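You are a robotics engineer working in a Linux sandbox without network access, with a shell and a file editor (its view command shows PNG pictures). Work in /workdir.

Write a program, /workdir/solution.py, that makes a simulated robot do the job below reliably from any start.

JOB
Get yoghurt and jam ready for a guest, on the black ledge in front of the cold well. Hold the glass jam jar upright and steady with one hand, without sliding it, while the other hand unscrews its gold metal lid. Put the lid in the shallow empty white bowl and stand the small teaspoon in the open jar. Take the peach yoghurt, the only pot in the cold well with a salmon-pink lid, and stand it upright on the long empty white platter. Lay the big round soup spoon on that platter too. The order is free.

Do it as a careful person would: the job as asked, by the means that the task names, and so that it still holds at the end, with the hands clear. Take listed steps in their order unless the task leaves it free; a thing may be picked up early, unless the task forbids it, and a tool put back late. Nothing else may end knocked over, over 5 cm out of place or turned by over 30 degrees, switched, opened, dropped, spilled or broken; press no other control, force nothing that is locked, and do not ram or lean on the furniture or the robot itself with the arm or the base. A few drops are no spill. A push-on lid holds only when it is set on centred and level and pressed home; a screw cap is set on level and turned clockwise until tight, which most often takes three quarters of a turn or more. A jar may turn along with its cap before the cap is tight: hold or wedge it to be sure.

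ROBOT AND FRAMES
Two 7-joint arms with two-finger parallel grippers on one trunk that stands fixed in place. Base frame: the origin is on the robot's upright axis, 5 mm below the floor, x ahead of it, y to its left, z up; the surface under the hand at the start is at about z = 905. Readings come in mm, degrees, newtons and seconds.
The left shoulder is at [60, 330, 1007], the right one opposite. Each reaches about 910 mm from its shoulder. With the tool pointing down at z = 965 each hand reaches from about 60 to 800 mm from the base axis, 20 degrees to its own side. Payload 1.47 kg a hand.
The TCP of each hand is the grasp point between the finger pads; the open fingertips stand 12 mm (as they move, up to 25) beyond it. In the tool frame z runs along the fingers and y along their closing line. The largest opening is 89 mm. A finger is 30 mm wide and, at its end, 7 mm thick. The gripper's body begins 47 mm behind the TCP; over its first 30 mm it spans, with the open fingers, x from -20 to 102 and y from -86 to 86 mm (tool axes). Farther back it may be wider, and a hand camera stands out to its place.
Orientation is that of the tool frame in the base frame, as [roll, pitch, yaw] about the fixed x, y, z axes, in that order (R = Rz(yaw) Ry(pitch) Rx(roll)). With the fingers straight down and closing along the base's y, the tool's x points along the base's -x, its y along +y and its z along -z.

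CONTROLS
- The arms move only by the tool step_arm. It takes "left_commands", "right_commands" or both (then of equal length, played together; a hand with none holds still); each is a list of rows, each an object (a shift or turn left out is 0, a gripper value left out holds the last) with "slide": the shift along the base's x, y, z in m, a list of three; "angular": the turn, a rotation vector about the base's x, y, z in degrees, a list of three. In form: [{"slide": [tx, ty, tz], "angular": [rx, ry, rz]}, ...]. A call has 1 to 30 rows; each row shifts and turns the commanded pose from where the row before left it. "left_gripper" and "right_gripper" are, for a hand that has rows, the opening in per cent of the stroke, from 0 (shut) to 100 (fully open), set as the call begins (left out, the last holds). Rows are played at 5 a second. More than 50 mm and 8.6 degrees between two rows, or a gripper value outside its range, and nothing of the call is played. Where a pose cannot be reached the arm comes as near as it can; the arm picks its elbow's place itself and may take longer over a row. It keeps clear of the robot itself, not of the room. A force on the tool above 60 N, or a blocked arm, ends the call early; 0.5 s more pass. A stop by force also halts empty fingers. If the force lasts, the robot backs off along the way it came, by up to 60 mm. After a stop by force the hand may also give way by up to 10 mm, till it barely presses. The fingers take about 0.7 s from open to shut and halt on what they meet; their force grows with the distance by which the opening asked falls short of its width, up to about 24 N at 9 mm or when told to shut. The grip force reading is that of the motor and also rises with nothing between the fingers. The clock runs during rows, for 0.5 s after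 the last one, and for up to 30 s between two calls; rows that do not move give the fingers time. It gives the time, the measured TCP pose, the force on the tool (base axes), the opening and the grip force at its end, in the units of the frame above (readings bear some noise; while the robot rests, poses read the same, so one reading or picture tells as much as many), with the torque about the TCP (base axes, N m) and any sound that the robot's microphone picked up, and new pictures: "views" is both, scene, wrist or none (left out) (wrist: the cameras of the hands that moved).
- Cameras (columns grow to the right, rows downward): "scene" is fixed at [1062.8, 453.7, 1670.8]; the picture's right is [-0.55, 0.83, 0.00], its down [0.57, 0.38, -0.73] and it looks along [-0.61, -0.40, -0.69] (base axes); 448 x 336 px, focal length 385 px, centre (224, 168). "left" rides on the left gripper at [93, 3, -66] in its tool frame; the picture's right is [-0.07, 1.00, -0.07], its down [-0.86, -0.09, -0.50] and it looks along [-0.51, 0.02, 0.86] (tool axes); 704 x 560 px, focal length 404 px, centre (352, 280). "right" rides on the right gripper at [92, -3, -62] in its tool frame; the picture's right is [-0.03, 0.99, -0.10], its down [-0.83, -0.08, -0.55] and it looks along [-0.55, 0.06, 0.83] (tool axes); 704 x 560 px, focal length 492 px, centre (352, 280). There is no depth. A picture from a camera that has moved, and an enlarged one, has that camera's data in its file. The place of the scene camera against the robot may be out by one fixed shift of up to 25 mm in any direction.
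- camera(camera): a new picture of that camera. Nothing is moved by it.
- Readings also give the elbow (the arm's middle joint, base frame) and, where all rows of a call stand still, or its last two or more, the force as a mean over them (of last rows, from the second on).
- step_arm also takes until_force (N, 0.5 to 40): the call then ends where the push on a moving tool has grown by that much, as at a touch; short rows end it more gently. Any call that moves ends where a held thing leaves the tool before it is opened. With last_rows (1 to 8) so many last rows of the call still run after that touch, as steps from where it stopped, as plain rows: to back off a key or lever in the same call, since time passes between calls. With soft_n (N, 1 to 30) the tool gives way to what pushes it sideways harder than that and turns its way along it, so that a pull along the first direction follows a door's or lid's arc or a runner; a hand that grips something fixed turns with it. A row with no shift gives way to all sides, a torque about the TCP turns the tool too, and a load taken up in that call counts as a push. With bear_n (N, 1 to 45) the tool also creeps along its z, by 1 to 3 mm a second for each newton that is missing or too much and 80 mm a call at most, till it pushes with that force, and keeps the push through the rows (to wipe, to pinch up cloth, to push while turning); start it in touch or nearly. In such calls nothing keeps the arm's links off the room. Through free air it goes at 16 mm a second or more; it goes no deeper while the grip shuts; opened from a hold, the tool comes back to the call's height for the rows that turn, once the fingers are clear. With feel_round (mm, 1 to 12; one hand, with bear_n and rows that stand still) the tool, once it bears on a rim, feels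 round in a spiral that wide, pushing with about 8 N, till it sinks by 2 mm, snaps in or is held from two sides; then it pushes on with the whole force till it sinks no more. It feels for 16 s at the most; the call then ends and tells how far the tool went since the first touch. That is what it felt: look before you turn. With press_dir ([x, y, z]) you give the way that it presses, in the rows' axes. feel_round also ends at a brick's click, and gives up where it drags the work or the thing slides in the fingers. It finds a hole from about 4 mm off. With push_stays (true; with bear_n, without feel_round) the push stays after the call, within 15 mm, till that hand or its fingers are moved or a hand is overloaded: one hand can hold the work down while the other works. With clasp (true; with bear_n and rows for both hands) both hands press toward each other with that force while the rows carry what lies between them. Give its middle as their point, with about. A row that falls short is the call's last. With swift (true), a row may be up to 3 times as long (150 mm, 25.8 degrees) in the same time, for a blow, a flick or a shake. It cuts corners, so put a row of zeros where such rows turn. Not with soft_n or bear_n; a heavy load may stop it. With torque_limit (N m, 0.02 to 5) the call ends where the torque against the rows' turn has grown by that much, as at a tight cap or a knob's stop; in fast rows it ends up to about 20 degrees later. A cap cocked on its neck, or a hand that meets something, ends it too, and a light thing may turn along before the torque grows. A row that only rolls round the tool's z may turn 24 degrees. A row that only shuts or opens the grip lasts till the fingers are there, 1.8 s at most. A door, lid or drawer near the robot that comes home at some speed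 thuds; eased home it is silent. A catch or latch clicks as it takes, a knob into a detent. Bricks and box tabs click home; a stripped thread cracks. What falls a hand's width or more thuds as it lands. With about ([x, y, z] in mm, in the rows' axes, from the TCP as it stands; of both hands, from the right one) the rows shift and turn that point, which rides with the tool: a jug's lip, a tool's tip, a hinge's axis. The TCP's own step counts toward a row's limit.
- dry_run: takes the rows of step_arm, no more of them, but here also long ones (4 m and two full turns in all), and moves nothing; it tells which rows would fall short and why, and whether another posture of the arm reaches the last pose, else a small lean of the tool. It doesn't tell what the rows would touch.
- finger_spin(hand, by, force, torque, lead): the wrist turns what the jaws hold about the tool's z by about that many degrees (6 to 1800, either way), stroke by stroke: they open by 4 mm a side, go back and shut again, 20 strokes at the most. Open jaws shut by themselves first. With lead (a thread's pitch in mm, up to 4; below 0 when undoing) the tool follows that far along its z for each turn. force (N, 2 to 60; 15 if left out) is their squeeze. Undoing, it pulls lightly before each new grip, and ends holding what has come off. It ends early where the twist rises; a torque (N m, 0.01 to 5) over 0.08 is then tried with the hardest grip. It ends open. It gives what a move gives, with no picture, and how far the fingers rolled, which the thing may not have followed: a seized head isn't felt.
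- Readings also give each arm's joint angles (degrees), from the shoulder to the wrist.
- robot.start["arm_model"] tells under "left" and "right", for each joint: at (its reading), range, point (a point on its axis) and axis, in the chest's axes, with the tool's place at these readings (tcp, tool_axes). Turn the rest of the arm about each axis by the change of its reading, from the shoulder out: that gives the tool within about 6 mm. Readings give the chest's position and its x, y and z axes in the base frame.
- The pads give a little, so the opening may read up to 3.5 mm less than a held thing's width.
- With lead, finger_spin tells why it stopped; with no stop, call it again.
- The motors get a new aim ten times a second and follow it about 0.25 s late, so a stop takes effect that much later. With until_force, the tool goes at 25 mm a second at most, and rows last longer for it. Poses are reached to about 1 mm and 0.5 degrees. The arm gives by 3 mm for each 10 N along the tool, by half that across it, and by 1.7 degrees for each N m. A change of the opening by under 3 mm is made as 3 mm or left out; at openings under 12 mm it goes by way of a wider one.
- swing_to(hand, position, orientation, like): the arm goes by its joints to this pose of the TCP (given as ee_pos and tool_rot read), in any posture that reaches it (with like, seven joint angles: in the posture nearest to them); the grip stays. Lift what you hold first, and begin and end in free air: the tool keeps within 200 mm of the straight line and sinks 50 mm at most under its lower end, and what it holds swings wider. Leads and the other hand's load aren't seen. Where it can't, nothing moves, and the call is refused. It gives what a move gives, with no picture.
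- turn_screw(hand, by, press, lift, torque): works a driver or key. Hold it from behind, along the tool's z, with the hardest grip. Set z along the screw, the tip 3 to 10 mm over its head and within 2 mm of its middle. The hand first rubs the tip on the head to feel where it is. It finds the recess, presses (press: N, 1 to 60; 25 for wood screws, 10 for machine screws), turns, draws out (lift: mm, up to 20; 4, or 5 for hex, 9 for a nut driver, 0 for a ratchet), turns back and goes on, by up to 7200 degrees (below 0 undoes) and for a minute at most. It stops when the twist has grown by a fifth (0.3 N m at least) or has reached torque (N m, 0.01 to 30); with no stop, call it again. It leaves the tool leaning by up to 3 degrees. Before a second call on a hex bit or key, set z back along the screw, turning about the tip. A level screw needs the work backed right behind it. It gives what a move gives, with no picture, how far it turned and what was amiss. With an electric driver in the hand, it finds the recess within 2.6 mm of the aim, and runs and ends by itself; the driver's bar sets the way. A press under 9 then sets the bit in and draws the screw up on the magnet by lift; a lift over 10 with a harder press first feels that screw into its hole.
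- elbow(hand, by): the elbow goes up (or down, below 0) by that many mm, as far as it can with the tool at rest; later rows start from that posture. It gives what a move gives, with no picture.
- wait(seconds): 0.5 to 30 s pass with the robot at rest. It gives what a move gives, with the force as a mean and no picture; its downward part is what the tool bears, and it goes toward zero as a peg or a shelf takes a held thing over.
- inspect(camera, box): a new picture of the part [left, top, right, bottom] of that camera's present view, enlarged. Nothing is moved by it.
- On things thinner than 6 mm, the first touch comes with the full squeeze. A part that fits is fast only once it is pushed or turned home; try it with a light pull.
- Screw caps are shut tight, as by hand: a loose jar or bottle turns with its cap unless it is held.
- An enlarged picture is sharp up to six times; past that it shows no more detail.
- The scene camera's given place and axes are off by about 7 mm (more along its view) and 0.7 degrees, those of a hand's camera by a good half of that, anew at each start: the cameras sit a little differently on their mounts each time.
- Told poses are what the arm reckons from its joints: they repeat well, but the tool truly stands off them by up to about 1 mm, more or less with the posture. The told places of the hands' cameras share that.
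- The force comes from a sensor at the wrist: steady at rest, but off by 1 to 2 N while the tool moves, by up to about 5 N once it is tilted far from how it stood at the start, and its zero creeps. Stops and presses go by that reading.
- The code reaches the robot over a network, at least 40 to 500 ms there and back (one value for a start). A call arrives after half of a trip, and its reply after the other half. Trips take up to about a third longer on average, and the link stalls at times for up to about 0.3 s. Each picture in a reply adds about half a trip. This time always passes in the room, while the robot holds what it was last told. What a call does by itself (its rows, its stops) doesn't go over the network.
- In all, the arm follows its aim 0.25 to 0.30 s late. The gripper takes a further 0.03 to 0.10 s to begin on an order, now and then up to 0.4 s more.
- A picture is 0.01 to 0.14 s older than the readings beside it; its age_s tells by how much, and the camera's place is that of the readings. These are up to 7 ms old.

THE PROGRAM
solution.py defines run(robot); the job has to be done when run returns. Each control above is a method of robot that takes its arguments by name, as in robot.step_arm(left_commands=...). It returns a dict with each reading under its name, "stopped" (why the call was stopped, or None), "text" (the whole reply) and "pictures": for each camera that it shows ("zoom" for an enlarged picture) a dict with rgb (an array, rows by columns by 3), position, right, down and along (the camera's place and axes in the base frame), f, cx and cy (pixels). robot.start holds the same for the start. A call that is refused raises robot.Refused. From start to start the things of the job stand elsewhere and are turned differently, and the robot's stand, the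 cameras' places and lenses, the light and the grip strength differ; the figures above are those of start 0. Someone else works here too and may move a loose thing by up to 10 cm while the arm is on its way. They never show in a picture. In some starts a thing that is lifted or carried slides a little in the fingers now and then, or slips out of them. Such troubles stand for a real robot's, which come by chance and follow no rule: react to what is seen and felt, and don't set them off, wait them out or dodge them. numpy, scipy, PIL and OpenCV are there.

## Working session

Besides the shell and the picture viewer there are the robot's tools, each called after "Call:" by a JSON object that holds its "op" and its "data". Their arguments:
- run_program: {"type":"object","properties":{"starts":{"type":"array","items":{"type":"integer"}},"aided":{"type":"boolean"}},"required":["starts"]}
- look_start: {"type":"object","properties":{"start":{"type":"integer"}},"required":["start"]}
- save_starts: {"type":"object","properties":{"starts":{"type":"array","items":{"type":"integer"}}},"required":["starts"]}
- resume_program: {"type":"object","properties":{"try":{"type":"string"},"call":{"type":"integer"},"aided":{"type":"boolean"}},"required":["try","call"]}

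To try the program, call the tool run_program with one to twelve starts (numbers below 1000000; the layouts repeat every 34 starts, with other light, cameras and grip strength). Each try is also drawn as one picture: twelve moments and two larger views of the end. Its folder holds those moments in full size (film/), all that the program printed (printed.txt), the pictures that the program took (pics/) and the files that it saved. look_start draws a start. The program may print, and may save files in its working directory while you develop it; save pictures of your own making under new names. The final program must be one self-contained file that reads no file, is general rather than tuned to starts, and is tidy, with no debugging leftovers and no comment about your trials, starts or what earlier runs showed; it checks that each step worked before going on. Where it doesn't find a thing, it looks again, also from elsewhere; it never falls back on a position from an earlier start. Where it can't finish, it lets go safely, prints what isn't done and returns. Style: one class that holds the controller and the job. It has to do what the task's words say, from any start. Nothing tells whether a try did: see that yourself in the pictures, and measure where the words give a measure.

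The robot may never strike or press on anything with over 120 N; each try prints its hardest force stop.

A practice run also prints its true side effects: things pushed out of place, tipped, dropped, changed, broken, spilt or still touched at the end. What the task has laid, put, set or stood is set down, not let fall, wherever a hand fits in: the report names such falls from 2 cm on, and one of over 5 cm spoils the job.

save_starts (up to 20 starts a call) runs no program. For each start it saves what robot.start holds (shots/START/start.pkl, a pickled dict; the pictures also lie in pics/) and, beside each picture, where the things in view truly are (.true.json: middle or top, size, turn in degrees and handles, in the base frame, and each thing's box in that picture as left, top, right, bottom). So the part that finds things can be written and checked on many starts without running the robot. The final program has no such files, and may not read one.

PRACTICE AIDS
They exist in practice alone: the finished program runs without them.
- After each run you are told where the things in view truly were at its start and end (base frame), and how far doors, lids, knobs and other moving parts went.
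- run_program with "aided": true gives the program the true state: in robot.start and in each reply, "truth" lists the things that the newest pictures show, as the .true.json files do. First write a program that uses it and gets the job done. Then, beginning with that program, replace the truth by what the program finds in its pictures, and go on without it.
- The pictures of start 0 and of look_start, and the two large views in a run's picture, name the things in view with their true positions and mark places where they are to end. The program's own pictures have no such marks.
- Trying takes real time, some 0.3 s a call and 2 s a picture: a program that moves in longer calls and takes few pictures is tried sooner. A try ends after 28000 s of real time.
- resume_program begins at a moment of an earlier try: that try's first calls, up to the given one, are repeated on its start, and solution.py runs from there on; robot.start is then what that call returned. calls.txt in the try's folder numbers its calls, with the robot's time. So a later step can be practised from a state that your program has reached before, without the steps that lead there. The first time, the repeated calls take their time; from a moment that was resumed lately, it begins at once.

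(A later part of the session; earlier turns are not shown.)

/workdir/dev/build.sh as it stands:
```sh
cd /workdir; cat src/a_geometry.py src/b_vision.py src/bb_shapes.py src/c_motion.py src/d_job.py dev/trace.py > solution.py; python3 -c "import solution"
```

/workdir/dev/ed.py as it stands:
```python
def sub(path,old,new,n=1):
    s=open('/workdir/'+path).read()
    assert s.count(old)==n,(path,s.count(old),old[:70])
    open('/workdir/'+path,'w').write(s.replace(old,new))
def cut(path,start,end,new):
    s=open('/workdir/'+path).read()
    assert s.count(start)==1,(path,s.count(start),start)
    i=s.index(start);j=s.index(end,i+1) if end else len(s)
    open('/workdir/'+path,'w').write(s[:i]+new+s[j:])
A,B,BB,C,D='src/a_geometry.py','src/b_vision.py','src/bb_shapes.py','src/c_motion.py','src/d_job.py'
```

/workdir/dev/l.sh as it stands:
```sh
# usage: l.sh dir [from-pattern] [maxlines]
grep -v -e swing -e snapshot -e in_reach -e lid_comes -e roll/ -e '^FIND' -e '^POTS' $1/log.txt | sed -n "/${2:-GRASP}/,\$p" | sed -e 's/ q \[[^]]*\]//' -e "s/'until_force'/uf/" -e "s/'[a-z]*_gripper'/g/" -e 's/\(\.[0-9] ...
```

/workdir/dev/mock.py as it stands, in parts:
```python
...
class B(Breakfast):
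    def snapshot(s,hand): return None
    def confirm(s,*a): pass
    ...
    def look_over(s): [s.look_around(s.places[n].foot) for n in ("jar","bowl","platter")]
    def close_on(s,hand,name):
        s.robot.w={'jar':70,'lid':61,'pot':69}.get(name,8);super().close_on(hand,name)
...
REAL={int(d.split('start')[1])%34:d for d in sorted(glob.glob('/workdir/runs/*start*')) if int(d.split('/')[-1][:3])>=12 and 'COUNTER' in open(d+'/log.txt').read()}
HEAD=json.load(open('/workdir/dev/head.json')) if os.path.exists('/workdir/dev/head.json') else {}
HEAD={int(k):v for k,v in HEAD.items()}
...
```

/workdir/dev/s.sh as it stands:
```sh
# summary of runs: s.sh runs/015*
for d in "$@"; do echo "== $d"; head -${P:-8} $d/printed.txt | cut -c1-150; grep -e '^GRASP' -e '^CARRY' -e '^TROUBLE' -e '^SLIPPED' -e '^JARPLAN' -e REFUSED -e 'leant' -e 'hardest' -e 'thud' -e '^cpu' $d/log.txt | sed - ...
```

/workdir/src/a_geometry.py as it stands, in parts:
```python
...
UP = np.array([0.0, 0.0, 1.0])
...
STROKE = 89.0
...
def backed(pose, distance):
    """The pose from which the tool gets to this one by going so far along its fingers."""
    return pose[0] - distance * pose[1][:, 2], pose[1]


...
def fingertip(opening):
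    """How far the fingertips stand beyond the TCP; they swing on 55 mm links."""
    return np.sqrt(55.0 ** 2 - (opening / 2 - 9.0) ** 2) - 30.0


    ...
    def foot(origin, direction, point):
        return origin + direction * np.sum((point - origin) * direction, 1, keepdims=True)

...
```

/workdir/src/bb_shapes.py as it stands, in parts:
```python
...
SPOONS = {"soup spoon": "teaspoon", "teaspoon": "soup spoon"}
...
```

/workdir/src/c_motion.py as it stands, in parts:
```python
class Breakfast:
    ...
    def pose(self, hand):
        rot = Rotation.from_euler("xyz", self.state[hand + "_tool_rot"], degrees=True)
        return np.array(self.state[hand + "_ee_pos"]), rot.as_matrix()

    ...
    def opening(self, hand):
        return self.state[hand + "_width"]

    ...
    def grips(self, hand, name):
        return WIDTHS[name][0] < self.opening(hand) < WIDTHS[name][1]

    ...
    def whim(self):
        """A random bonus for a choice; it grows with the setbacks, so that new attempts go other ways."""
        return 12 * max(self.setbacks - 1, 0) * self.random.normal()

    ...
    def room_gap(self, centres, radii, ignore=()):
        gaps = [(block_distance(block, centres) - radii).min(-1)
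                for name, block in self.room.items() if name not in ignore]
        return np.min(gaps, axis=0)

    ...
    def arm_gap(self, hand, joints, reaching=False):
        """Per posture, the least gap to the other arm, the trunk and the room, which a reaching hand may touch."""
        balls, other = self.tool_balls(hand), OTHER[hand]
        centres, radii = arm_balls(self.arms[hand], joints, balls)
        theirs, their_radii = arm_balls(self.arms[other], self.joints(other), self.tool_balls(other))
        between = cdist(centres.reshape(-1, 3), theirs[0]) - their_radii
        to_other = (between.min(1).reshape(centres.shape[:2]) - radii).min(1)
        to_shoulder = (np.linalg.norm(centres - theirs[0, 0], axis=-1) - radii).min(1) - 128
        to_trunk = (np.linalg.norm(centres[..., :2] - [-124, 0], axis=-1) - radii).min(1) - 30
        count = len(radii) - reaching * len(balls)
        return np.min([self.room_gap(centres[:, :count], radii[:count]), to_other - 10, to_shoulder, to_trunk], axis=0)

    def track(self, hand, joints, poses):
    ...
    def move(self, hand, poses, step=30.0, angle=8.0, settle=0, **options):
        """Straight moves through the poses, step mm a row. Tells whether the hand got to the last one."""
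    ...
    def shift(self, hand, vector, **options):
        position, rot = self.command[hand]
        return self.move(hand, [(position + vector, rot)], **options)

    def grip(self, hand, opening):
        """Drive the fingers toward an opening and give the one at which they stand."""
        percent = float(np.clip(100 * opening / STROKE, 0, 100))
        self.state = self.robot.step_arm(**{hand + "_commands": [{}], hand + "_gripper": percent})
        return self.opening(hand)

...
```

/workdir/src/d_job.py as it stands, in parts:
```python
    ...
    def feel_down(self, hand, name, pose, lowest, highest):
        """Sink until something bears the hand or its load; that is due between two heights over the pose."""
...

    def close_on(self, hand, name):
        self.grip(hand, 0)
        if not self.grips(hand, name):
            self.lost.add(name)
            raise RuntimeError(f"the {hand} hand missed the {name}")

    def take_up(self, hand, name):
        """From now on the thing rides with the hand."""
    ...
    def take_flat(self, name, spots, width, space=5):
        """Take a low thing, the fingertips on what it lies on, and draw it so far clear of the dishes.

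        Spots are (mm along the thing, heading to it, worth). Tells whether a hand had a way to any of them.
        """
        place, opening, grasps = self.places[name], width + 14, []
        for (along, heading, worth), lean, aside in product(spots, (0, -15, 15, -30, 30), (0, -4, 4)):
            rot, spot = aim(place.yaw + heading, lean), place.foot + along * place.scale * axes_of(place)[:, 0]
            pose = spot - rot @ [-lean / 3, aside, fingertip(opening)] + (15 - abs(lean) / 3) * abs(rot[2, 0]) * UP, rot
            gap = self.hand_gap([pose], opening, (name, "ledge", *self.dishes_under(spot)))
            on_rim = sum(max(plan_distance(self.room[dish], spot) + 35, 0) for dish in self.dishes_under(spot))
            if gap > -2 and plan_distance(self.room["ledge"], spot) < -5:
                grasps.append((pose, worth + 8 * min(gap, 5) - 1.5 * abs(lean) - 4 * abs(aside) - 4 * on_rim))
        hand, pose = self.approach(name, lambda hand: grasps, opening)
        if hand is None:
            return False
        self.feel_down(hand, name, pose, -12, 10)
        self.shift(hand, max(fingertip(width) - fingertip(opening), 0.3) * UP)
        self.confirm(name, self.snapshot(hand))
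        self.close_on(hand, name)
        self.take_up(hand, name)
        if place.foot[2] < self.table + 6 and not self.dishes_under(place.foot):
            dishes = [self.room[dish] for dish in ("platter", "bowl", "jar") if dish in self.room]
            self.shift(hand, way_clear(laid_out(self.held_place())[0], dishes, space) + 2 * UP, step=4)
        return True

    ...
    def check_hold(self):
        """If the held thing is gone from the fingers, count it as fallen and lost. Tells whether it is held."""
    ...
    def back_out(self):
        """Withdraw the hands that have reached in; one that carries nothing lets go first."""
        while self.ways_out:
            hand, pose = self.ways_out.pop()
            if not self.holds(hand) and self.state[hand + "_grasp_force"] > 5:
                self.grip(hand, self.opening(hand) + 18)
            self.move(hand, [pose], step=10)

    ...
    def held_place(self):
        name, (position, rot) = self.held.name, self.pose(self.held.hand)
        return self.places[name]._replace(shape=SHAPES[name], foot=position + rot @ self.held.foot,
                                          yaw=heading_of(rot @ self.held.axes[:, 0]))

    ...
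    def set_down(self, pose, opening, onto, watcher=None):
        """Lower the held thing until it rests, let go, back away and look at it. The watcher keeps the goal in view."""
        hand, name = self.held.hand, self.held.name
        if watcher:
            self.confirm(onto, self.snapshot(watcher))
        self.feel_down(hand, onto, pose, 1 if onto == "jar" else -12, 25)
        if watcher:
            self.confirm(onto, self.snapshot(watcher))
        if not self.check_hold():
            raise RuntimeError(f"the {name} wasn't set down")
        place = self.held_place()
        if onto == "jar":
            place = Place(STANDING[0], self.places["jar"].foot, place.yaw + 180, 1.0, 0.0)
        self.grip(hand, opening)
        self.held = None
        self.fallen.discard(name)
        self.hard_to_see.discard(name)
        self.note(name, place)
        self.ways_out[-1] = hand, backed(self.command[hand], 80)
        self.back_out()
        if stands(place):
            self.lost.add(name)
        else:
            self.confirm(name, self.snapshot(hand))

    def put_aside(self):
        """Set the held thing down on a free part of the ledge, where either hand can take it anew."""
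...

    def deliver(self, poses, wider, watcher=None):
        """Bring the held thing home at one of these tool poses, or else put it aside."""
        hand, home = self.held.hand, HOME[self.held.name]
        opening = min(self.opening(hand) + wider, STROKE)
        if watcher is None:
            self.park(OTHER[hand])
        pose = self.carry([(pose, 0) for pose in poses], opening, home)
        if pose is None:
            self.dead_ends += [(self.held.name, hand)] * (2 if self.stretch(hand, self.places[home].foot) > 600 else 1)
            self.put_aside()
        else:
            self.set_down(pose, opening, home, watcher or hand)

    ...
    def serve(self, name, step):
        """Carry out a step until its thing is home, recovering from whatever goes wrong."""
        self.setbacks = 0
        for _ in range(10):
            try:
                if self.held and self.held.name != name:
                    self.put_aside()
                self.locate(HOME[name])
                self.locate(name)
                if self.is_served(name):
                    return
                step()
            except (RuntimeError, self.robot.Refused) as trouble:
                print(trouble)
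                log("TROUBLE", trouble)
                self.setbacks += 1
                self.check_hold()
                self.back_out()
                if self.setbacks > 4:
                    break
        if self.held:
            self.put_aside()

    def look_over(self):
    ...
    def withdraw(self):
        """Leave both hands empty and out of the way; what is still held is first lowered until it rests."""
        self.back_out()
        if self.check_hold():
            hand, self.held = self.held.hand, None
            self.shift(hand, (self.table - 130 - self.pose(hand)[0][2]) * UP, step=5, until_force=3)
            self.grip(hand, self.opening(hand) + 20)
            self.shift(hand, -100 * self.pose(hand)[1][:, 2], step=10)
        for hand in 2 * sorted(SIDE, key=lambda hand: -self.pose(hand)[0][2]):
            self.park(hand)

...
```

```bash
cd /workdir && W=170 sh dev/l.sh runs/024_start109 INJECT 75
```

```text
INJECT soup spoon
54 carry/move/grip l 1 {g: 23.70} t 90.3 [433.5,421.5,970.8] [180,0,90] F [-0.1,-0.3,0.0] w 20.8 0.0   
      INHAND soup [ 3.8 -0.5 24.7] tilt 4 0 w 20.8
      TRUE soup [433,433,931] -90.0 4 [920.0,942.0] [[433.0,458.0,931.0]]
55 deliver/carry/move r 0 {'seconds': 0.5} t 91.5 [270.2,-559.5,1185.0] [-180,-10,-45] F [-0.5,0.6,0.7] w 88.8 0.1   
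56 carry/move/grip l 1 {g: 0.0} t 92.6 [433.5,421.5,970.7] [180,0,90] F [-0.1,-0.4,0.2] w 0.0 17.8   
TROUBLE the soup spoon didn't get to the platter
SLIPPED soup spoon [434. 429. 947.]
NOTE soup spoon [432.5 432.3 921.8] 270.0 0.99 0.85
GRASP soup spoon left [432.5 425.9 949.8] 90 -15 [ 9. -0.  8.]
67 take_flat/approach/grip l 1 {g: 100.0} t 114.7 [432.8,451.2,1046.6] [180,15,90] F [-0.2,-0.5,-0.1] w 88.8 0.1   
CONFIRM soup spoon [ 0.6 -0.9 -0. ] 0.2 0.88 seen 0.9
NOTE soup spoon [433.  431.4 921.8] 270.2 0.99 0.74
70 take_flat/approach/grip l 1 {g: 24.71} t 117.7 [432.8,451.2,1046.6] [180,15,90] F [-0.1,-0.4,0.0] w 22.1 0.0   
71 feel_down/move/move l 1  t 119.4 [432.8,425.1,1046.8] [-180,15,90] F [-0.1,-0.4,-0.1] w 22.1 0.1   
72 feel_down/move/move l 15 {uf: 3} t 123.1 [432.9,425.3,970.5] [-180,15,90] F [-0.2,-0.5,0.0] w 22.1 0.1   
73 feel_down/move/move l 7 {uf: 3} t 125.3 [433.3,425.7,954.2] [180,15,90] F [0.1,-0.4,0.1] w 22.1 0.0   
74 feel_down/move/move l 17 {uf: 3} t 129.4 [433.7,425.7,940.5] [180,15,90] F [-0.1,-0.4,0.5] w 22.1 0.4  stopped in row 17 (left hand): the force on the tool changed by 
FELT soup spoon -9.3
75 shift/move/move l 1  t 130.4 [433.3,425.7,940.6] [180,15,90] F [1.4,-0.3,0.3] w 22.5 0.5   
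CONFIRM soup spoon [-0.9  1.5 -0. ] -0.3 0.54 seen 0.43
78 take_flat/close_on/grip l 1 {g: 0.0} t 133.0 [433.6,425.5,941.0] [180,15,90] F [0.4,-0.8,0.7] w 18.9 21.9   
CARRY soup spoon left 23 3 [497. 451. 925.] 88 top 71
80 carry/move/move l 5  t 135.0 [433.2,425.6,973.3] [-180,15,90] F [-0.9,-0.6,-2.6] w 15.5 21.5   
      TRUE platter [509,423,924] -89.0 13 [895.0,954.0] 
      INHAND soup [2.1 2.8 1.6] tilt 10 0 w 15.5
      TRUE soup [436,433,961] -88.0 10 [948.0,974.0] [[435.0,458.0,961.0]]
81 carry/move/move l 20  t 139.7 [493.7,450.5,973.7] [180,15,89] F [-6.6,-1.1,0.7] w 15.1 21.3   
      TRUE platter [570,446,924] -91.0 13 [895.0,954.0] 
      INHAND soup [2.4 3.  2. ] tilt 6 0 w 15.1
      TRUE soup [497,458,961] -89.0 6 [949.0,973.0] [[497.0,483.0,961.0]]
CONFIRM platter [-1.8  0.1  0. ] -0.9 0.12 seen 0.4
TROUBLE the platter isn't where it was
      TRUE platter [572,446,924] -91.0 13 [894.0,953.0] 
      INHAND soup [2.7 2.7 2.3] tilt 6 0 w 15.1
      TRUE soup [499,458,960] -89.0 6 [948.0,972.0] [[499.0,482.0,960.0]]
      INHAND soup [2.4 2.6 1.7] tilt 4 0 w 15.1
      TRUE soup [499,458,961] -89.0 4 [949.0,972.0] [[499.0,483.0,960.0]]
TROUBLE the platter is not to be seen
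      INHAND soup [2.7 2.6 2.4] tilt 2 0 w 15.1
      TRUE soup [499,458,960] -89.0 2 [949.0,971.0] [[499.0,483.0,960.0]]
      TRUE platter [545,398,914] -131.0 1 [902.0,926.0] 
      INHAND soup [ 6.9 -2.9 17.3] tilt 42 0 w 6.1
      TRUE soup [493,458,945] -96.0 42 [911.0,980.0] [[495.0,483.0,941.0]]
      TRUE platter [545,398,911] -131.0 0 [901.0,922.0] 
      TRUE soup [492,458,945] -96.0 44 [910.0,980.0] [[495.0,483.0,941.0]]
TROUBLE the platter is not to be seen
NOTE platter [543.9 398.6 900.4] 49.4 1.00 0.87
CARRY soup spoon left 55 3 [583. 419. 925.] -146 top 71
147 carry/move/move l 1  t 234.2 [495.6,450.6,973.5] [-180,15,89] F [-0.1,-0.5,-1.1] w 6.1 20.7   
148 carry/move/move l 30  t 240.9 [565.0,425.5,972.2] [180,15,-97] F [0.1,-0.5,-0.6] w 6.1 21.2   
      INHAND soup [ 6.  -2.9 17.1] tilt 45 0 w 6.1
      TRUE soup [567,418,944] 78.0 45 [909.0,979.0] [[563.0,393.0,940.0]]
149 carry/move/move l 9  t 243.5 [583.5,419.9,971.4] [180,15,-146] F [-0.3,-0.8,-0.8] w 6.1 20.7   
      INHAND soup [ 6.4 -3.3 17.1] tilt 45 0 w 6.1
      TRUE soup [579,413,943] 29.0 45 [908.0,979.0] [[557.0,401.0,940.0]]
CONFIRM platter [4.8 3.  0. ] 0.6 0.71 seen 0.34
152 feel_down/move/move l 1  t 245.9 [583.5,419.7,971.3] [180,15,-146] F [-0.1,-0.7,-0.8] w 6.1 21.2   
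153 feel_down/move/move l 5 {uf: 3} t 247.7 [582.8,419.8,954.5] [180,15,-146] F [0.0,-0.7,-1.0] w 5.7 21.5  stopped in row 5 (left hand): the force on the tool changed by
      INHAND soup [ 6.9 -3.9 16.1] tilt 51 0 w 5.7
      TRUE soup [578,412,927] 28.0 51 [893.0,961.0] [[557.0,400.0,924.0]]
FELT platter 29.1
TROUBLE the left hand met something on its way to the platter
154 back_out/move/move l 2  t 248.8 [583.3,418.5,972.3] [180,15,-146] F [-0.3,-1.1,-1.2] w 5.7 21.0   
      INHAND soup [ 7.1 -3.4 15.8] tilt 51 0 w 5.7
      TRUE soup [578,411,945] 28.0 51 [911.0,979.0] [[557.0,399.0,942.0]]
CARRY soup spoon left 390 3 [ 454. -204.  921.] 134 top 151
156 carry/move/move l 1  t 250.2 [583.0,418.5,972.5] [180,15,-146] F [-0.4,-1.0,-1.3] w 5.7 21.0   
157 carry/move/move l 30  t 256.9 [443.1,-31.3,994.9] [-180,15,155] F [-0.3,-0.7,-0.8] w 5.7 21.6   
      INHAND soup [ 6.7 -3.5 15.5] tilt 52 0 w 5.7
      TRUE soup [434,-31,968] -30.0 52 [934.0,1002.0] [[412.0,-19.0,965.0]]
158 carry/move/move l 11  t 259.8 [454.9,-204.7,951.4] [180,15,135] F [-0.5,-0.6,-0.7] w 5.7 21.1   
      INHAND soup [ 7.3 -3.9 15.9] tilt 52 0 w 5.7
      TRUE soup [446,-201,924] -51.0 52 [890.0,958.0] [[431.0,-182.0,921.0]]
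159 feel_down/move/move l 1  t 260.7 [454.8,-204.4,951.6] [180,15,135] F [-0.4,-0.7,-0.7] w 5.7 20.8   
```

```bash
cd /workdir && sed -n 262,276p src/d_job.py; grep -n -B7 -A3 "TROUBLE the hands didn't\|TROUBLE the .* met" runs/024_start108/log.txt | sed -e 's/ q \[[^]]*\]//' -e 's/, /,/g' | cut -c1-260 | head -50; sh dev/s.sh runs/024_start107
```

```text
        del self.room[name]

    def dishes_under(self, point):
        return [dish for dish in ("platter", "bowl") if dish in self.room and plan_distance(self.room[dish], point) < -10]

    def take_flat(self, name, spots, width, space=5):
        """Take a low thing, the fingertips on what it lies on, and draw it so far clear of the dishes.

        Spots are (mm along the thing, heading to it, worth). Tells whether a hand had a way to any of them.
        """
        place, opening, grasps = self.places[name], width + 14, []
        for (along, heading, worth), lean, aside in product(spots, (0, -15, 15, -30, 30), (0, -4, 4)):
            rot, spot = aim(place.yaw + heading, lean), place.foot + along * place.scale * axes_of(place)[:, 0]
            pose = spot - rot @ [-lean / 3, aside, fingertip(opening)] + (15 - abs(lean) / 3) * abs(rot[2, 0]) * UP, rot
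            gap = self.hand_gap([pose], opening, (name, "ledge", *self.dishes_under(spot)))
120-CONFIRM soup spoon [1.1 0.1 0. ] -1.6 0.73 seen 1.0
121-NOTE soup spoon [428.5 242.1 906.9] 286.0 0.954 0.67
122-68 take_flat/approach/grip l 1 {'left_gripper': 24.719101123595507} t 104.9 [432.9,223.7,1031.9] [-180,0,-72] F [0.2,-0.3,-0.1] w 21.6 0.1   
123-69 feel_down/move/move l 1  t 105.7 [434.3,223.5,1031.8] [-180,0,-74] F [0.0,-0.7,0.1] w 21.6 0.1   
124-70 feel_down/move/move l 16 {'until_force': 3} t 109.5 [433.8,223.3,952.6] [180,0,-74] F [0.1,-0.2,0.6] w 21.6 0.1   
125-71 feel_down/move/move l 7 {'until_force': 3} t 111.2 [433.7,224.0,946.2] [180,0,-74] F [-0.1,-0.1,1.5] w 21.6 0.0  stopped in row 5 (left hand): the force on the tool changed by as much as was asked; the commanded pose now lies on the row's line,as far al
126-FELT soup spoon 14.4
127:TROUBLE the left hand met something on its way to the soup spoon
128-72 back_out/move/move l 9  t 113.6 [432.5,224.0,1032.0] [-180,0,-72] F [-0.2,-0.5,0.2] w 21.6 0.0   
129-      TRUE soup [431,242,921] -72.0 7 [901.0,941.0] [[423.0,266.0,924.0]]
130-73 travel/<genexpr>/swing l 0  t 115.4 [361.5,340.5,1137.9] [-180,-50,-56] F [0.8,-0.2,-0.3] w 21.6 0.0 off 0  
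--
197-113 travel/<genexpr>/swing l 0  t 181.8 [216.0,-64.4,1087.8] [74,-67,70] F [1.0,0.0,-1.0] w 88.8 0.1 off 177  
198-114 travel/<genexpr>/swing l 0  t 183.8 [65.8,-94.5,903.7] [164,-29,-29] F [1.0,-0.1,0.0] w 88.8 0.1 off 0  
199-REFUSED swing_to it found no way there; nothing moved
200-115 <genexpr>/swing/swing l 0  t 185.4 [31.0,-160.1,928.3] [148,-21,-32] F [0.4,-0.5,0.3] w 88.8 0.1 off 2  
201-REFUSED swing_to it found no way there; nothing moved
202-116 swing/swing/swing l 0  t 186.7 [54.6,-193.5,948.7] [141,-25,-28] F [1.0,-0.5,0.0] w 88.8 0.0 off 11  
203-REFUSED swing_to it found no way there; nothing moved
204:TROUBLE the hands didn't get to the jar
205-117 travel/<genexpr>/swing l 0  t 188.6 [-3.2,-70.5,1132.9] [132,-12,-38] F [1.0,-0.8,0.9] w 88.8 0.0 off 2  
206-118 travel/<genexpr>/swing l 0  t 190.6 [330.2,54.9,1150.2] [151,-24,-6] F [0.8,-0.2,-0.1] w 88.8 0.1 off 0  
207-119 travel/<genexpr>/swing l 0  t 192.6 [411.0,350.2,1165.9] [170,-22,20] F [0.5,-0.4,-0.3] w 88.8 0.1 off 0  
== runs/024_start107
the soup spoon didn't get to the platter
the soup spoon slipped out of the left hand
the soup spoon isn't where it was
the teaspoon didn't get to the jar
the teaspoon slipped out of the right hand
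GRASP soup spoon left [333. 25.6 920.5] -104 0 [-8. -0. 7.]
CARRY soup spoon left 23 3 [448. 89. 926.] -97 top 69
TROUBLE the soup spoon didn't get to the platter
SLIPPED soup spoon [395. 69. 938.]
GRASP soup spoon left [405.8 60.6 927.4] -94 0 [-8. -0. 7.]
CARRY soup spoon left 23 3 [448. 90. 934.] -97 top 78
TROUBLE the soup spoon isn't where it was
JARPLAN 23 [(120,'left',-42),(117,'left',-36),(114,'left',-30)]
CARRY lid right 18 5 [ 366. -578. 927.] -2 top 149
GRASP pot right [ 674.9 -383.7 803. ] 35 0 [ 3. -0. -29.]
CARRY pot right 21 3 [446. -32. 937.] 50 top 80
GRASP teaspoon right [ 244.5 -372.1 920.5] 162 0 [-46. 0. 11.]
CARRY teaspoon right 2 7 [ 357. -208. 1022.] 147 top 244
TROUBLE the teaspoon didn't get to the jar
SLIPPED teaspoon [ 373. -330. 963.]
GRASP teaspoon right [ 305.9 -297.9 922.6] 142 15 [-46. -0. 2.]
CARRY teaspoon right 12 6 [ 362. -213. 1019.] -43 top 241
REFUSED swing_to it found no way there; nothing moved
REFUSED swing_to it found no way there; nothing moved
REFUSED swing_to it found no way there; nothing moved
cpu 46.826702397
```

```bash
cd /workdir && sed -n 180,215p runs/024_start108/log.txt | sed -e 's/, /,/g' | cut -c1-200; grep -h "off [0-9][0-9]" runs/02[2-4]*/log.txt | sed -e 's/, /,/g' | cut -c1-170 | head -20; cat runs/02[2-4]*/log.txt | grep -c "swing"
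```

```text
103 deliver/set_down/snapshot r 0 {'seconds': 0.5} t 159.6 [270.7,-559.9,1185.1] [-180,-10,-45] F [-0.1,-0.2,0.0] w 88.8 0.2 q [-47,-36,-1,115,0,90,-3]   
104 deliver/set_down/snapshot camera {'camera': 'left'} 
CONFIRM platter [0.7 0.  0. ] 0.0 0.89 seen 0.21
105 deliver/set_down/grip l 1 {'left_gripper': 29.775280898876403} t 160.7 [472.4,266.3,940.7] [180,-6,-103] F [0.4,-0.6,0.1] w 26.7 0.1 q [18,-8,-11,130,5,58,-99]   
      INHAND soup [-1.9  1.2  4.7] tilt 17 0 w 26.7
      TRUE soup [475,283,913] -102.0 17 [897.0,929.0] [[480.0,308.0,913.0]]
NOTE soup spoon [476.2 281.4 909.4] -102.9 0.989 0.44
106 back_out/move/move l 9  t 163.2 [473.9,275.9,1019.8] [-180,-6,-103] F [0.2,-0.7,0.3] w 26.7 0.0 q [17,-11,-11,120,4,72,-98]   
107 deliver/set_down/snapshot r 0 {'seconds': 0.5} t 164.2 [270.8,-559.9,1185.1] [-180,-10,-45] F [-0.2,-0.1,-0.2] w 88.8 0.0 q [-47,-36,-1,115,0,90,-3]   
108 deliver/set_down/snapshot camera {'camera': 'left'} 
CONFIRM soup spoon [-0.3  0.6 -0. ] -0.4 0.79 seen 1.0
NOTE soup spoon [475.9 282.  909.4] -103.3 0.989 0.78
109 travel/<genexpr>/swing l 0  t 167.1 [269.8,559.9,1179.3] [180,-10,45] F [-0.1,-0.7,0.2] w 26.7 0.1 q [-46,-36,-1,116,0,90,-2] off 0  
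110 open_jar/park/grip l 1 {'left_gripper': 100.0} t 168.3 [269.8,559.9,1179.2] [180,-10,45] F [0.2,-0.7,0.1] w 88.8 0.1 q [-46,-36,-1,116,0,90,-2]   
JARPLAN 39 [(121,'left',-24),(121,'left',-12),(119,'left',-6)]
111 travel/<genexpr>/swing l 0  t 175.8 [573.9,290.8,1134.6] [149,-34,25] F [0.7,-0.5,-0.5] w 88.8 0.1 q [12,-21,-10,128,23,32,1] off 0  
112 travel/<genexpr>/swing l 0  t 177.8 [499.6,-15.2,1063.6] [127,-45,30] F [0.8,0.0,-1.0] w 88.8 0.0 q [73,-5,-22,140,45,-26,4] off 1  
113 travel/<genexpr>/swing l 0  t 181.8 [216.0,-64.4,1087.8] [74,-67,70] F [1.0,0.0,-1.0] w 88.8 0.1 q [69,-31,24,160,-111,62,164] off 177  
114 travel/<genexpr>/swing l 0  t 183.8 [65.8,-94.5,903.7] [164,-29,-29] F [1.0,-0.1,0.0] w 88.8 0.1 q [86,-16,5,153,-50,21,102] off 0  
REFUSED swing_to it found no way there; nothing moved
115 <genexpr>/swing/swing l 0  t 185.4 [31.0,-160.1,928.3] [148,-21,-32] F [0.4,-0.5,0.3] w 88.8 0.1 q [92,-8,-2,150,-18,0,71] off 2  
REFUSED swing_to it found no way there; nothing moved
116 swing/swing/swing l 0  t 186.7 [54.6,-193.5,948.7] [141,-25,-28] F [1.0,-0.5,0.0] w 88.8 0.0 q [94,-4,-6,148,-14,-10,65] off 11  
REFUSED swing_to it found no way there; nothing moved
TROUBLE the hands didn't get to the jar
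117 travel/<genexpr>/swing l 0  t 188.6 [-3.2,-70.5,1132.9] [132,-12,-38] F [1.0,-0.8,0.9] w 88.8 0.0 q [130,-54,-31,149,-21,32,69] off 2  
118 travel/<genexpr>/swing l 0  t 190.6 [330.2,54.9,1150.2] [151,-24,-6] F [0.8,-0.2,-0.1] w 88.8 0.1 q [72,-48,-21,138,-14,52,46] off 0  
119 travel/<genexpr>/swing l 0  t 192.6 [411.0,350.2,1165.9] [170,-22,20] F [0.5,-0.4,-0.3] w 88.8 0.1 q [12,-42,-11,127,-7,71,21] off 0  
120 travel/<genexpr>/swing l 0  t 194.5 [269.5,560.4,1179.0] [180,-10,45] F [-0.1,-0.5,-0.3] w 88.8 0.1 q [-46,-36,-1,116,0,90,-2] off 1  
121 travel/<genexpr>/swing r 0  t 197.0 [405.8,-363.3,1231.2] [180,-10,-6] F [-0.3,0.1,-0.2] w 88.8 0.1 q [-5,-26,0,100,0,95,1] off 0  
122 travel/<genexpr>/swing r 0  t 198.6 [367.2,-100.6,1267.5] [180,-10,32] F [-0.6,0.2,0.0] w 88.8 0.0 q [36,-15,1,84,-1,101,4] off 1  
123 look_around/look/snapshot r 0 {'seconds': 0.5} t 199.7 [367.2,-101.2,1266.8] [-180,-10,32] F [-0.3,0.4,-0.2] w 88.8 0.0 q [36,-15,1,85,0,101,4]   
124 look_around/look/snapshot camera {'camera': 'right'} 
125 travel/<genexpr>/swing r 0  t 202.6 [310.4,-279.0,1200.1] [-180,-50,72] F [-0.5,0.5,0.3] w 88.8 0.0 q [-23,-46,-7,130,45,103,-93] off 2  
126 look_around/look/snapshot r 0 {'seconds': 0.5} t 203.6 [310.6,-278.9,1200.2] [-180,-50,72] F [-0.4,0.2,0.1] w 88.8 0.0 q [-23,-46,-7,130,45,103,-92]   
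127 look_around/look/snapshot camera {'camera': 'right'} 
205 travel/<genexpr>/swing l 0  t 342.1 [390.2,17.8,1100.7] [180,-75,-116] F [-3.4,-5.2,0.9] w 87.1 0.0 q [3,-1,9,120,70,95,-122] off 11  
261 travel/<genexpr>/swing r 0  t 435.5 [300.9,-635.5,1168.0] [180,-50,59] F [-0.3,-0.1,0.3] w 40.0 0.0 q [-64,6,-13,86,40,122,-125] off 10  
70 travel/<genexpr>/swing l 0  t 125.2 [179.4,387.0,1235.6] [-147,-31,55] F [-0.1,-1.8,-0.4] w 89.0 0.1 q [-1,-49,18,118,-32,126,57] off 52  
72 travel/<genexpr>/swing l 0  t 128.9 [490.0,414.0,1199.5] [-148,-31,52] F [-0.4,-0.2,-0.1] w 88.8 0.0 q [-9,2,21,85,-42,109,65] off 20  
73 travel/<genexpr>/swing l 0  t 131.4 [400.0,-14.7,1027.9] [180,-80,12] F [-0.5,-0.1,-0.3] w 88.8 0.0 q [24,-1,49,134,-85,79,132] off 42  
74 travel/<genexpr>/swing r 0  t 125.1 [327.3,88.2,1063.0] [180,0,18] F [-0.1,0.0,0.2] w 88.9 0.1 q [45,4,13,97,-1,80,40] off 12  
100 travel/<genexpr>/swing r 0  t 189.8 [502.7,-101.9,1053.6] [-180,0,0] F [0.4,-0.3,-0.2] w 88.7 0.1 q [19,4,9,98,0,78,28] off 10  
217 travel/<genexpr>/swing l 0  t 363.5 [444.6,159.8,1284.1] [162,-73,-27] F [0.9,0.4,-0.3] w 88.0 0.0 q [-13,-23,2,115,-107,-58,103] off 175  
325 travel/<genexpr>/swing r 0  t 594.6 [417.5,-359.4,1145.2] [-168,-82,31] F [0.1,0.3,-0.3] w 48.4 0.1 q [20,-66,-43,158,48,37,-90] off 16  
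271 travel/<genexpr>/swing r 0  t 461.4 [299.9,-244.5,1190.3] [-180,-50,41] F [0.2,0.5,0.3] w 48.3 0.0 q [-29,-42,0,127,-132,-78,107] off 169  
365 travel/<genexpr>/swing r 0  t 620.3 [299.5,-244.0,1189.6] [180,-50,41] F [-0.1,0.6,0.2] w 88.5 0.0 q [-29,-42,0,127,-132,-78,107] off 171  
115 travel/<genexpr>/swing l 0  t 167.0 [497.1,550.8,1195.5] [-180,-11,34] F [-0.4,0.1,-0.3] w 26.9 0.2 q [-15,-3,-10,85,-2,87,8] off 10  
113 travel/<genexpr>/swing l 0  t 181.8 [216.0,-64.4,1087.8] [74,-67,70] F [1.0,0.0,-1.0] w 88.8 0.1 q [69,-31,24,160,-111,62,164] off 177  
116 swing/swing/swing l 0  t 186.7 [54.6,-193.5,948.7] [141,-25,-28] F [1.0,-0.5,0.0] w 88.8 0.0 q [94,-4,-6,148,-14,-10,65] off 11  
1706
```

```bash
cd /workdir && cp -r src bak/src_024 && python3 - <<'E'
import sys
sys.path.insert(0,'/workdir/dev')
from ed import *
sub(D,'''        self.feel_down(hand, name, pose, -12, 10)
        self.shift(hand, max(fingertip(width) - fingertip(opening), 0.3) * UP)
        self.confirm(name, self.snapshot(hand))
        self.close_on(hand, name)
        self.take_up(hand, name)
''','''        self.feel_down(hand, name, pose, -12 if place.foot[2] < self.table + 13 else self.whim() / 6 - 2, 10)
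        self.shift(hand, max(fingertip(width) - fingertip(opening), 0.3) * UP)
        self.confirm(name, self.snapshot(hand))
        self.close_on(hand, name, width + 6)
        self.take_up(hand, name)
''')
sub(D,'''    def close_on(self, hand, name):
        self.grip(hand, 0)
        if not self.grips(hand, name):
            self.lost.add(name)
            raise RuntimeError(f"the {hand} hand missed the {name}")
''','''    def close_on(self, hand, name, widest=STROKE):
        """Shut the fingers, and check by their opening that they hold this thing and nothing else."""
        if self.grip(hand, 0) > widest or not self.grips(hand, name):
            self.lost.add(name)
            raise RuntimeError(f"the {hand} hand got no clean hold of the {name}")
''')
sub(D,'''        self.feel_down(hand, onto, pose, 1 if onto == "jar" else -12, 25)
''','''        self.feel_down(hand, onto, pose, *((1, 25) if onto == "jar" else (-12, 45 if name in SPOONS else 25)))
''')
sub(D,'''                if self.setbacks > 4:
                    break
        if self.held:
            self.put_aside()
''','''                if self.setbacks > 4:
                    break
        self.let_go()
''')
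sub(D,'''        """Leave both hands empty and out of the way; what is still held is first lowered until it rests."""
        self.back_out()
        if self.check_hold():
            hand, self.held = self.held.hand, None
            self.shift(hand, (self.table - 130 - self.pose(hand)[0][2]) * UP, step=5, until_force=3)
            self.grip(hand, self.opening(hand) + 20)
            self.shift(hand, -100 * self.pose(hand)[1][:, 2], step=10)
''','''        """Leave both hands empty and out of the way."""
        self.back_out()
        self.let_go()
''')
sub(D,'''    def deliver(self, poses, wider, watcher=None):
''','''    def let_go(self):
        """Lower what is still held, wherever that is, until it rests, and leave it there."""
        if self.check_hold():
            hand, name = self.held.hand, self.held.name
            self.shift(hand, (self.table - 130 - self.pose(hand)[0][2]) * UP, step=5, until_force=3)
            self.places[name] = self.held_place()
            self.held = None
            self.lost.add(name)
            self.grip(hand, self.opening(hand) + 20)
            self.move(hand, [backed(self.command[hand], 100)], step=10)

    def deliver(self, poses, wider, watcher=None):
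''')
sub(C,'''        count = len(radii) - reaching * len(balls)
        return np.min([self.room_gap(centres[:, :count], radii[:count]), to_other - 10, to_shoulder, to_trunk], axis=0)
''','''        to_chest = centres[:, -len(balls):, 0].min(1) - 60
        count = len(radii) - reaching * len(balls)
        to_room = self.room_gap(centres[:, :count], radii[:count])
        return np.min([to_room, to_other - 10, to_shoulder, to_trunk, to_chest], axis=0)
''')
E
sh dev/build.sh && (timeout 560 python3 dev/mock.py "range(34)" 2>&1 | cut -c1-140 | tail -40)
```

```text
30 0s sou:l h-102 l0 [CRASH ep()
    ~~~~^^
  File "/workdir/solution.py", line 1267, in serve_soup_spoon
    self.take_spoon("soup spoon", spots)
    ~~~~~~~~~~~~~~~^^^^^^^^^^^^^^^^^^^^^
  File "/workdir/solution.py", line 1097, in take_spoon
    if self.take_flat(name, spots, 8):
       ~~~~~~~~~~~~~~^^^^^^^^^^^^^^^^
  File "/workdi
 
31 1s sou:l h-101 l0 [CRASH ep()
    ~~~~^^
  File "/workdir/solution.py", line 1267, in serve_soup_spoon
    self.take_spoon("soup spoon", spots)
    ~~~~~~~~~~~~~~~^^^^^^^^^^^^^^^^^^^^^
  File "/workdir/solution.py", line 1097, in take_spoon
    if self.take_flat(name, spots, 8):
       ~~~~~~~~~~~~~~^^^^^^^^^^^^^^^^
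  File "/workdi
 
32 1s sou:l h-84 l0 [CRASH ep()
    ~~~~^^
  File "/workdir/solution.py", line 1267, in serve_soup_spoon
    self.take_spoon("soup spoon", spots)
    ~~~~~~~~~~~~~~~^^^^^^^^^^^^^^^^^^^^^
  File "/workdir/solution.py", line 1097, in take_spoon
    if self.take_flat(name, spots, 8):
       ~~~~~~~~~~~~~~^^^^^^^^^^^^^^^^
  File "/workdir
 
33 0s sou:l h104 l0 [CRASH ep()
    ~~~~^^
  File "/workdir/solution.py", line 1267, in serve_soup_spoon
    self.take_spoon("soup spoon", spots)
    ~~~~~~~~~~~~~~~^^^^^^^^^^^^^^^^^^^^^
  File "/workdir/solution.py", line 1097, in take_spoon
    if self.take_flat(name, spots, 8):
       ~~~~~~~~~~~~~~^^^^^^^^^^^^^^^^
  File "/workdir
 
```

```bash
cd /workdir && grep -n "close_on" dev/mock.py && sed -i 's/def close_on(s,hand,name)/def close_on(s,hand,name,w=0)/; s/def close_on(s, hand, name)/def close_on(s, hand, name, w=0)/' dev/mock.py && grep -n "close_on" dev/mock.py
```

```text
37:    def close_on(s,hand,name):
38:        s.robot.w={'jar':70,'lid':61,'pot':69}.get(name,8);super().close_on(hand,name)
37:    def close_on(s,hand,name,w=0):
38:        s.robot.w={'jar':70,'lid':61,'pot':69}.get(name,8);super().close_on(hand,name)
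```

```bash
cd /workdir && (timeout 560 python3 dev/mock.py "range(34)" 2>&1 | cut -c1-130 | grep -v '^ *$' | tail -40)
```

```text
0:ok5J54 1:ok4J34 2:ok4J56 3:ok5J35 4:ok4J24 5:ok4J23 6:ok5J41 7:ok5J5 8:ok4J4 9:ok4J46 10:ok4J18 11:ok4J31 12:ok5J38 13:ok4J31 14
```

```bash
cd /workdir && (timeout 560 python3 dev/mock.py "range(14,34)" 2>&1 | cut -c1-900 | grep -v '^ *$' | tail -20)
```

```text
14:ok6J30 15:ok4J12 16:ok4J8 17:ok4J10 18:ok4J31 19:ok4J20 20:ok4J6 21:ok4J19 22:ok4J16 23:ok6J32 24:ok4J20 25:ok4J3 26:ok4J43 27:ok5J19 28:ok4J24 29:ok5J46 30:ok4J37 31:ok5J36 32:ok4J43 33:ok5J37 
```

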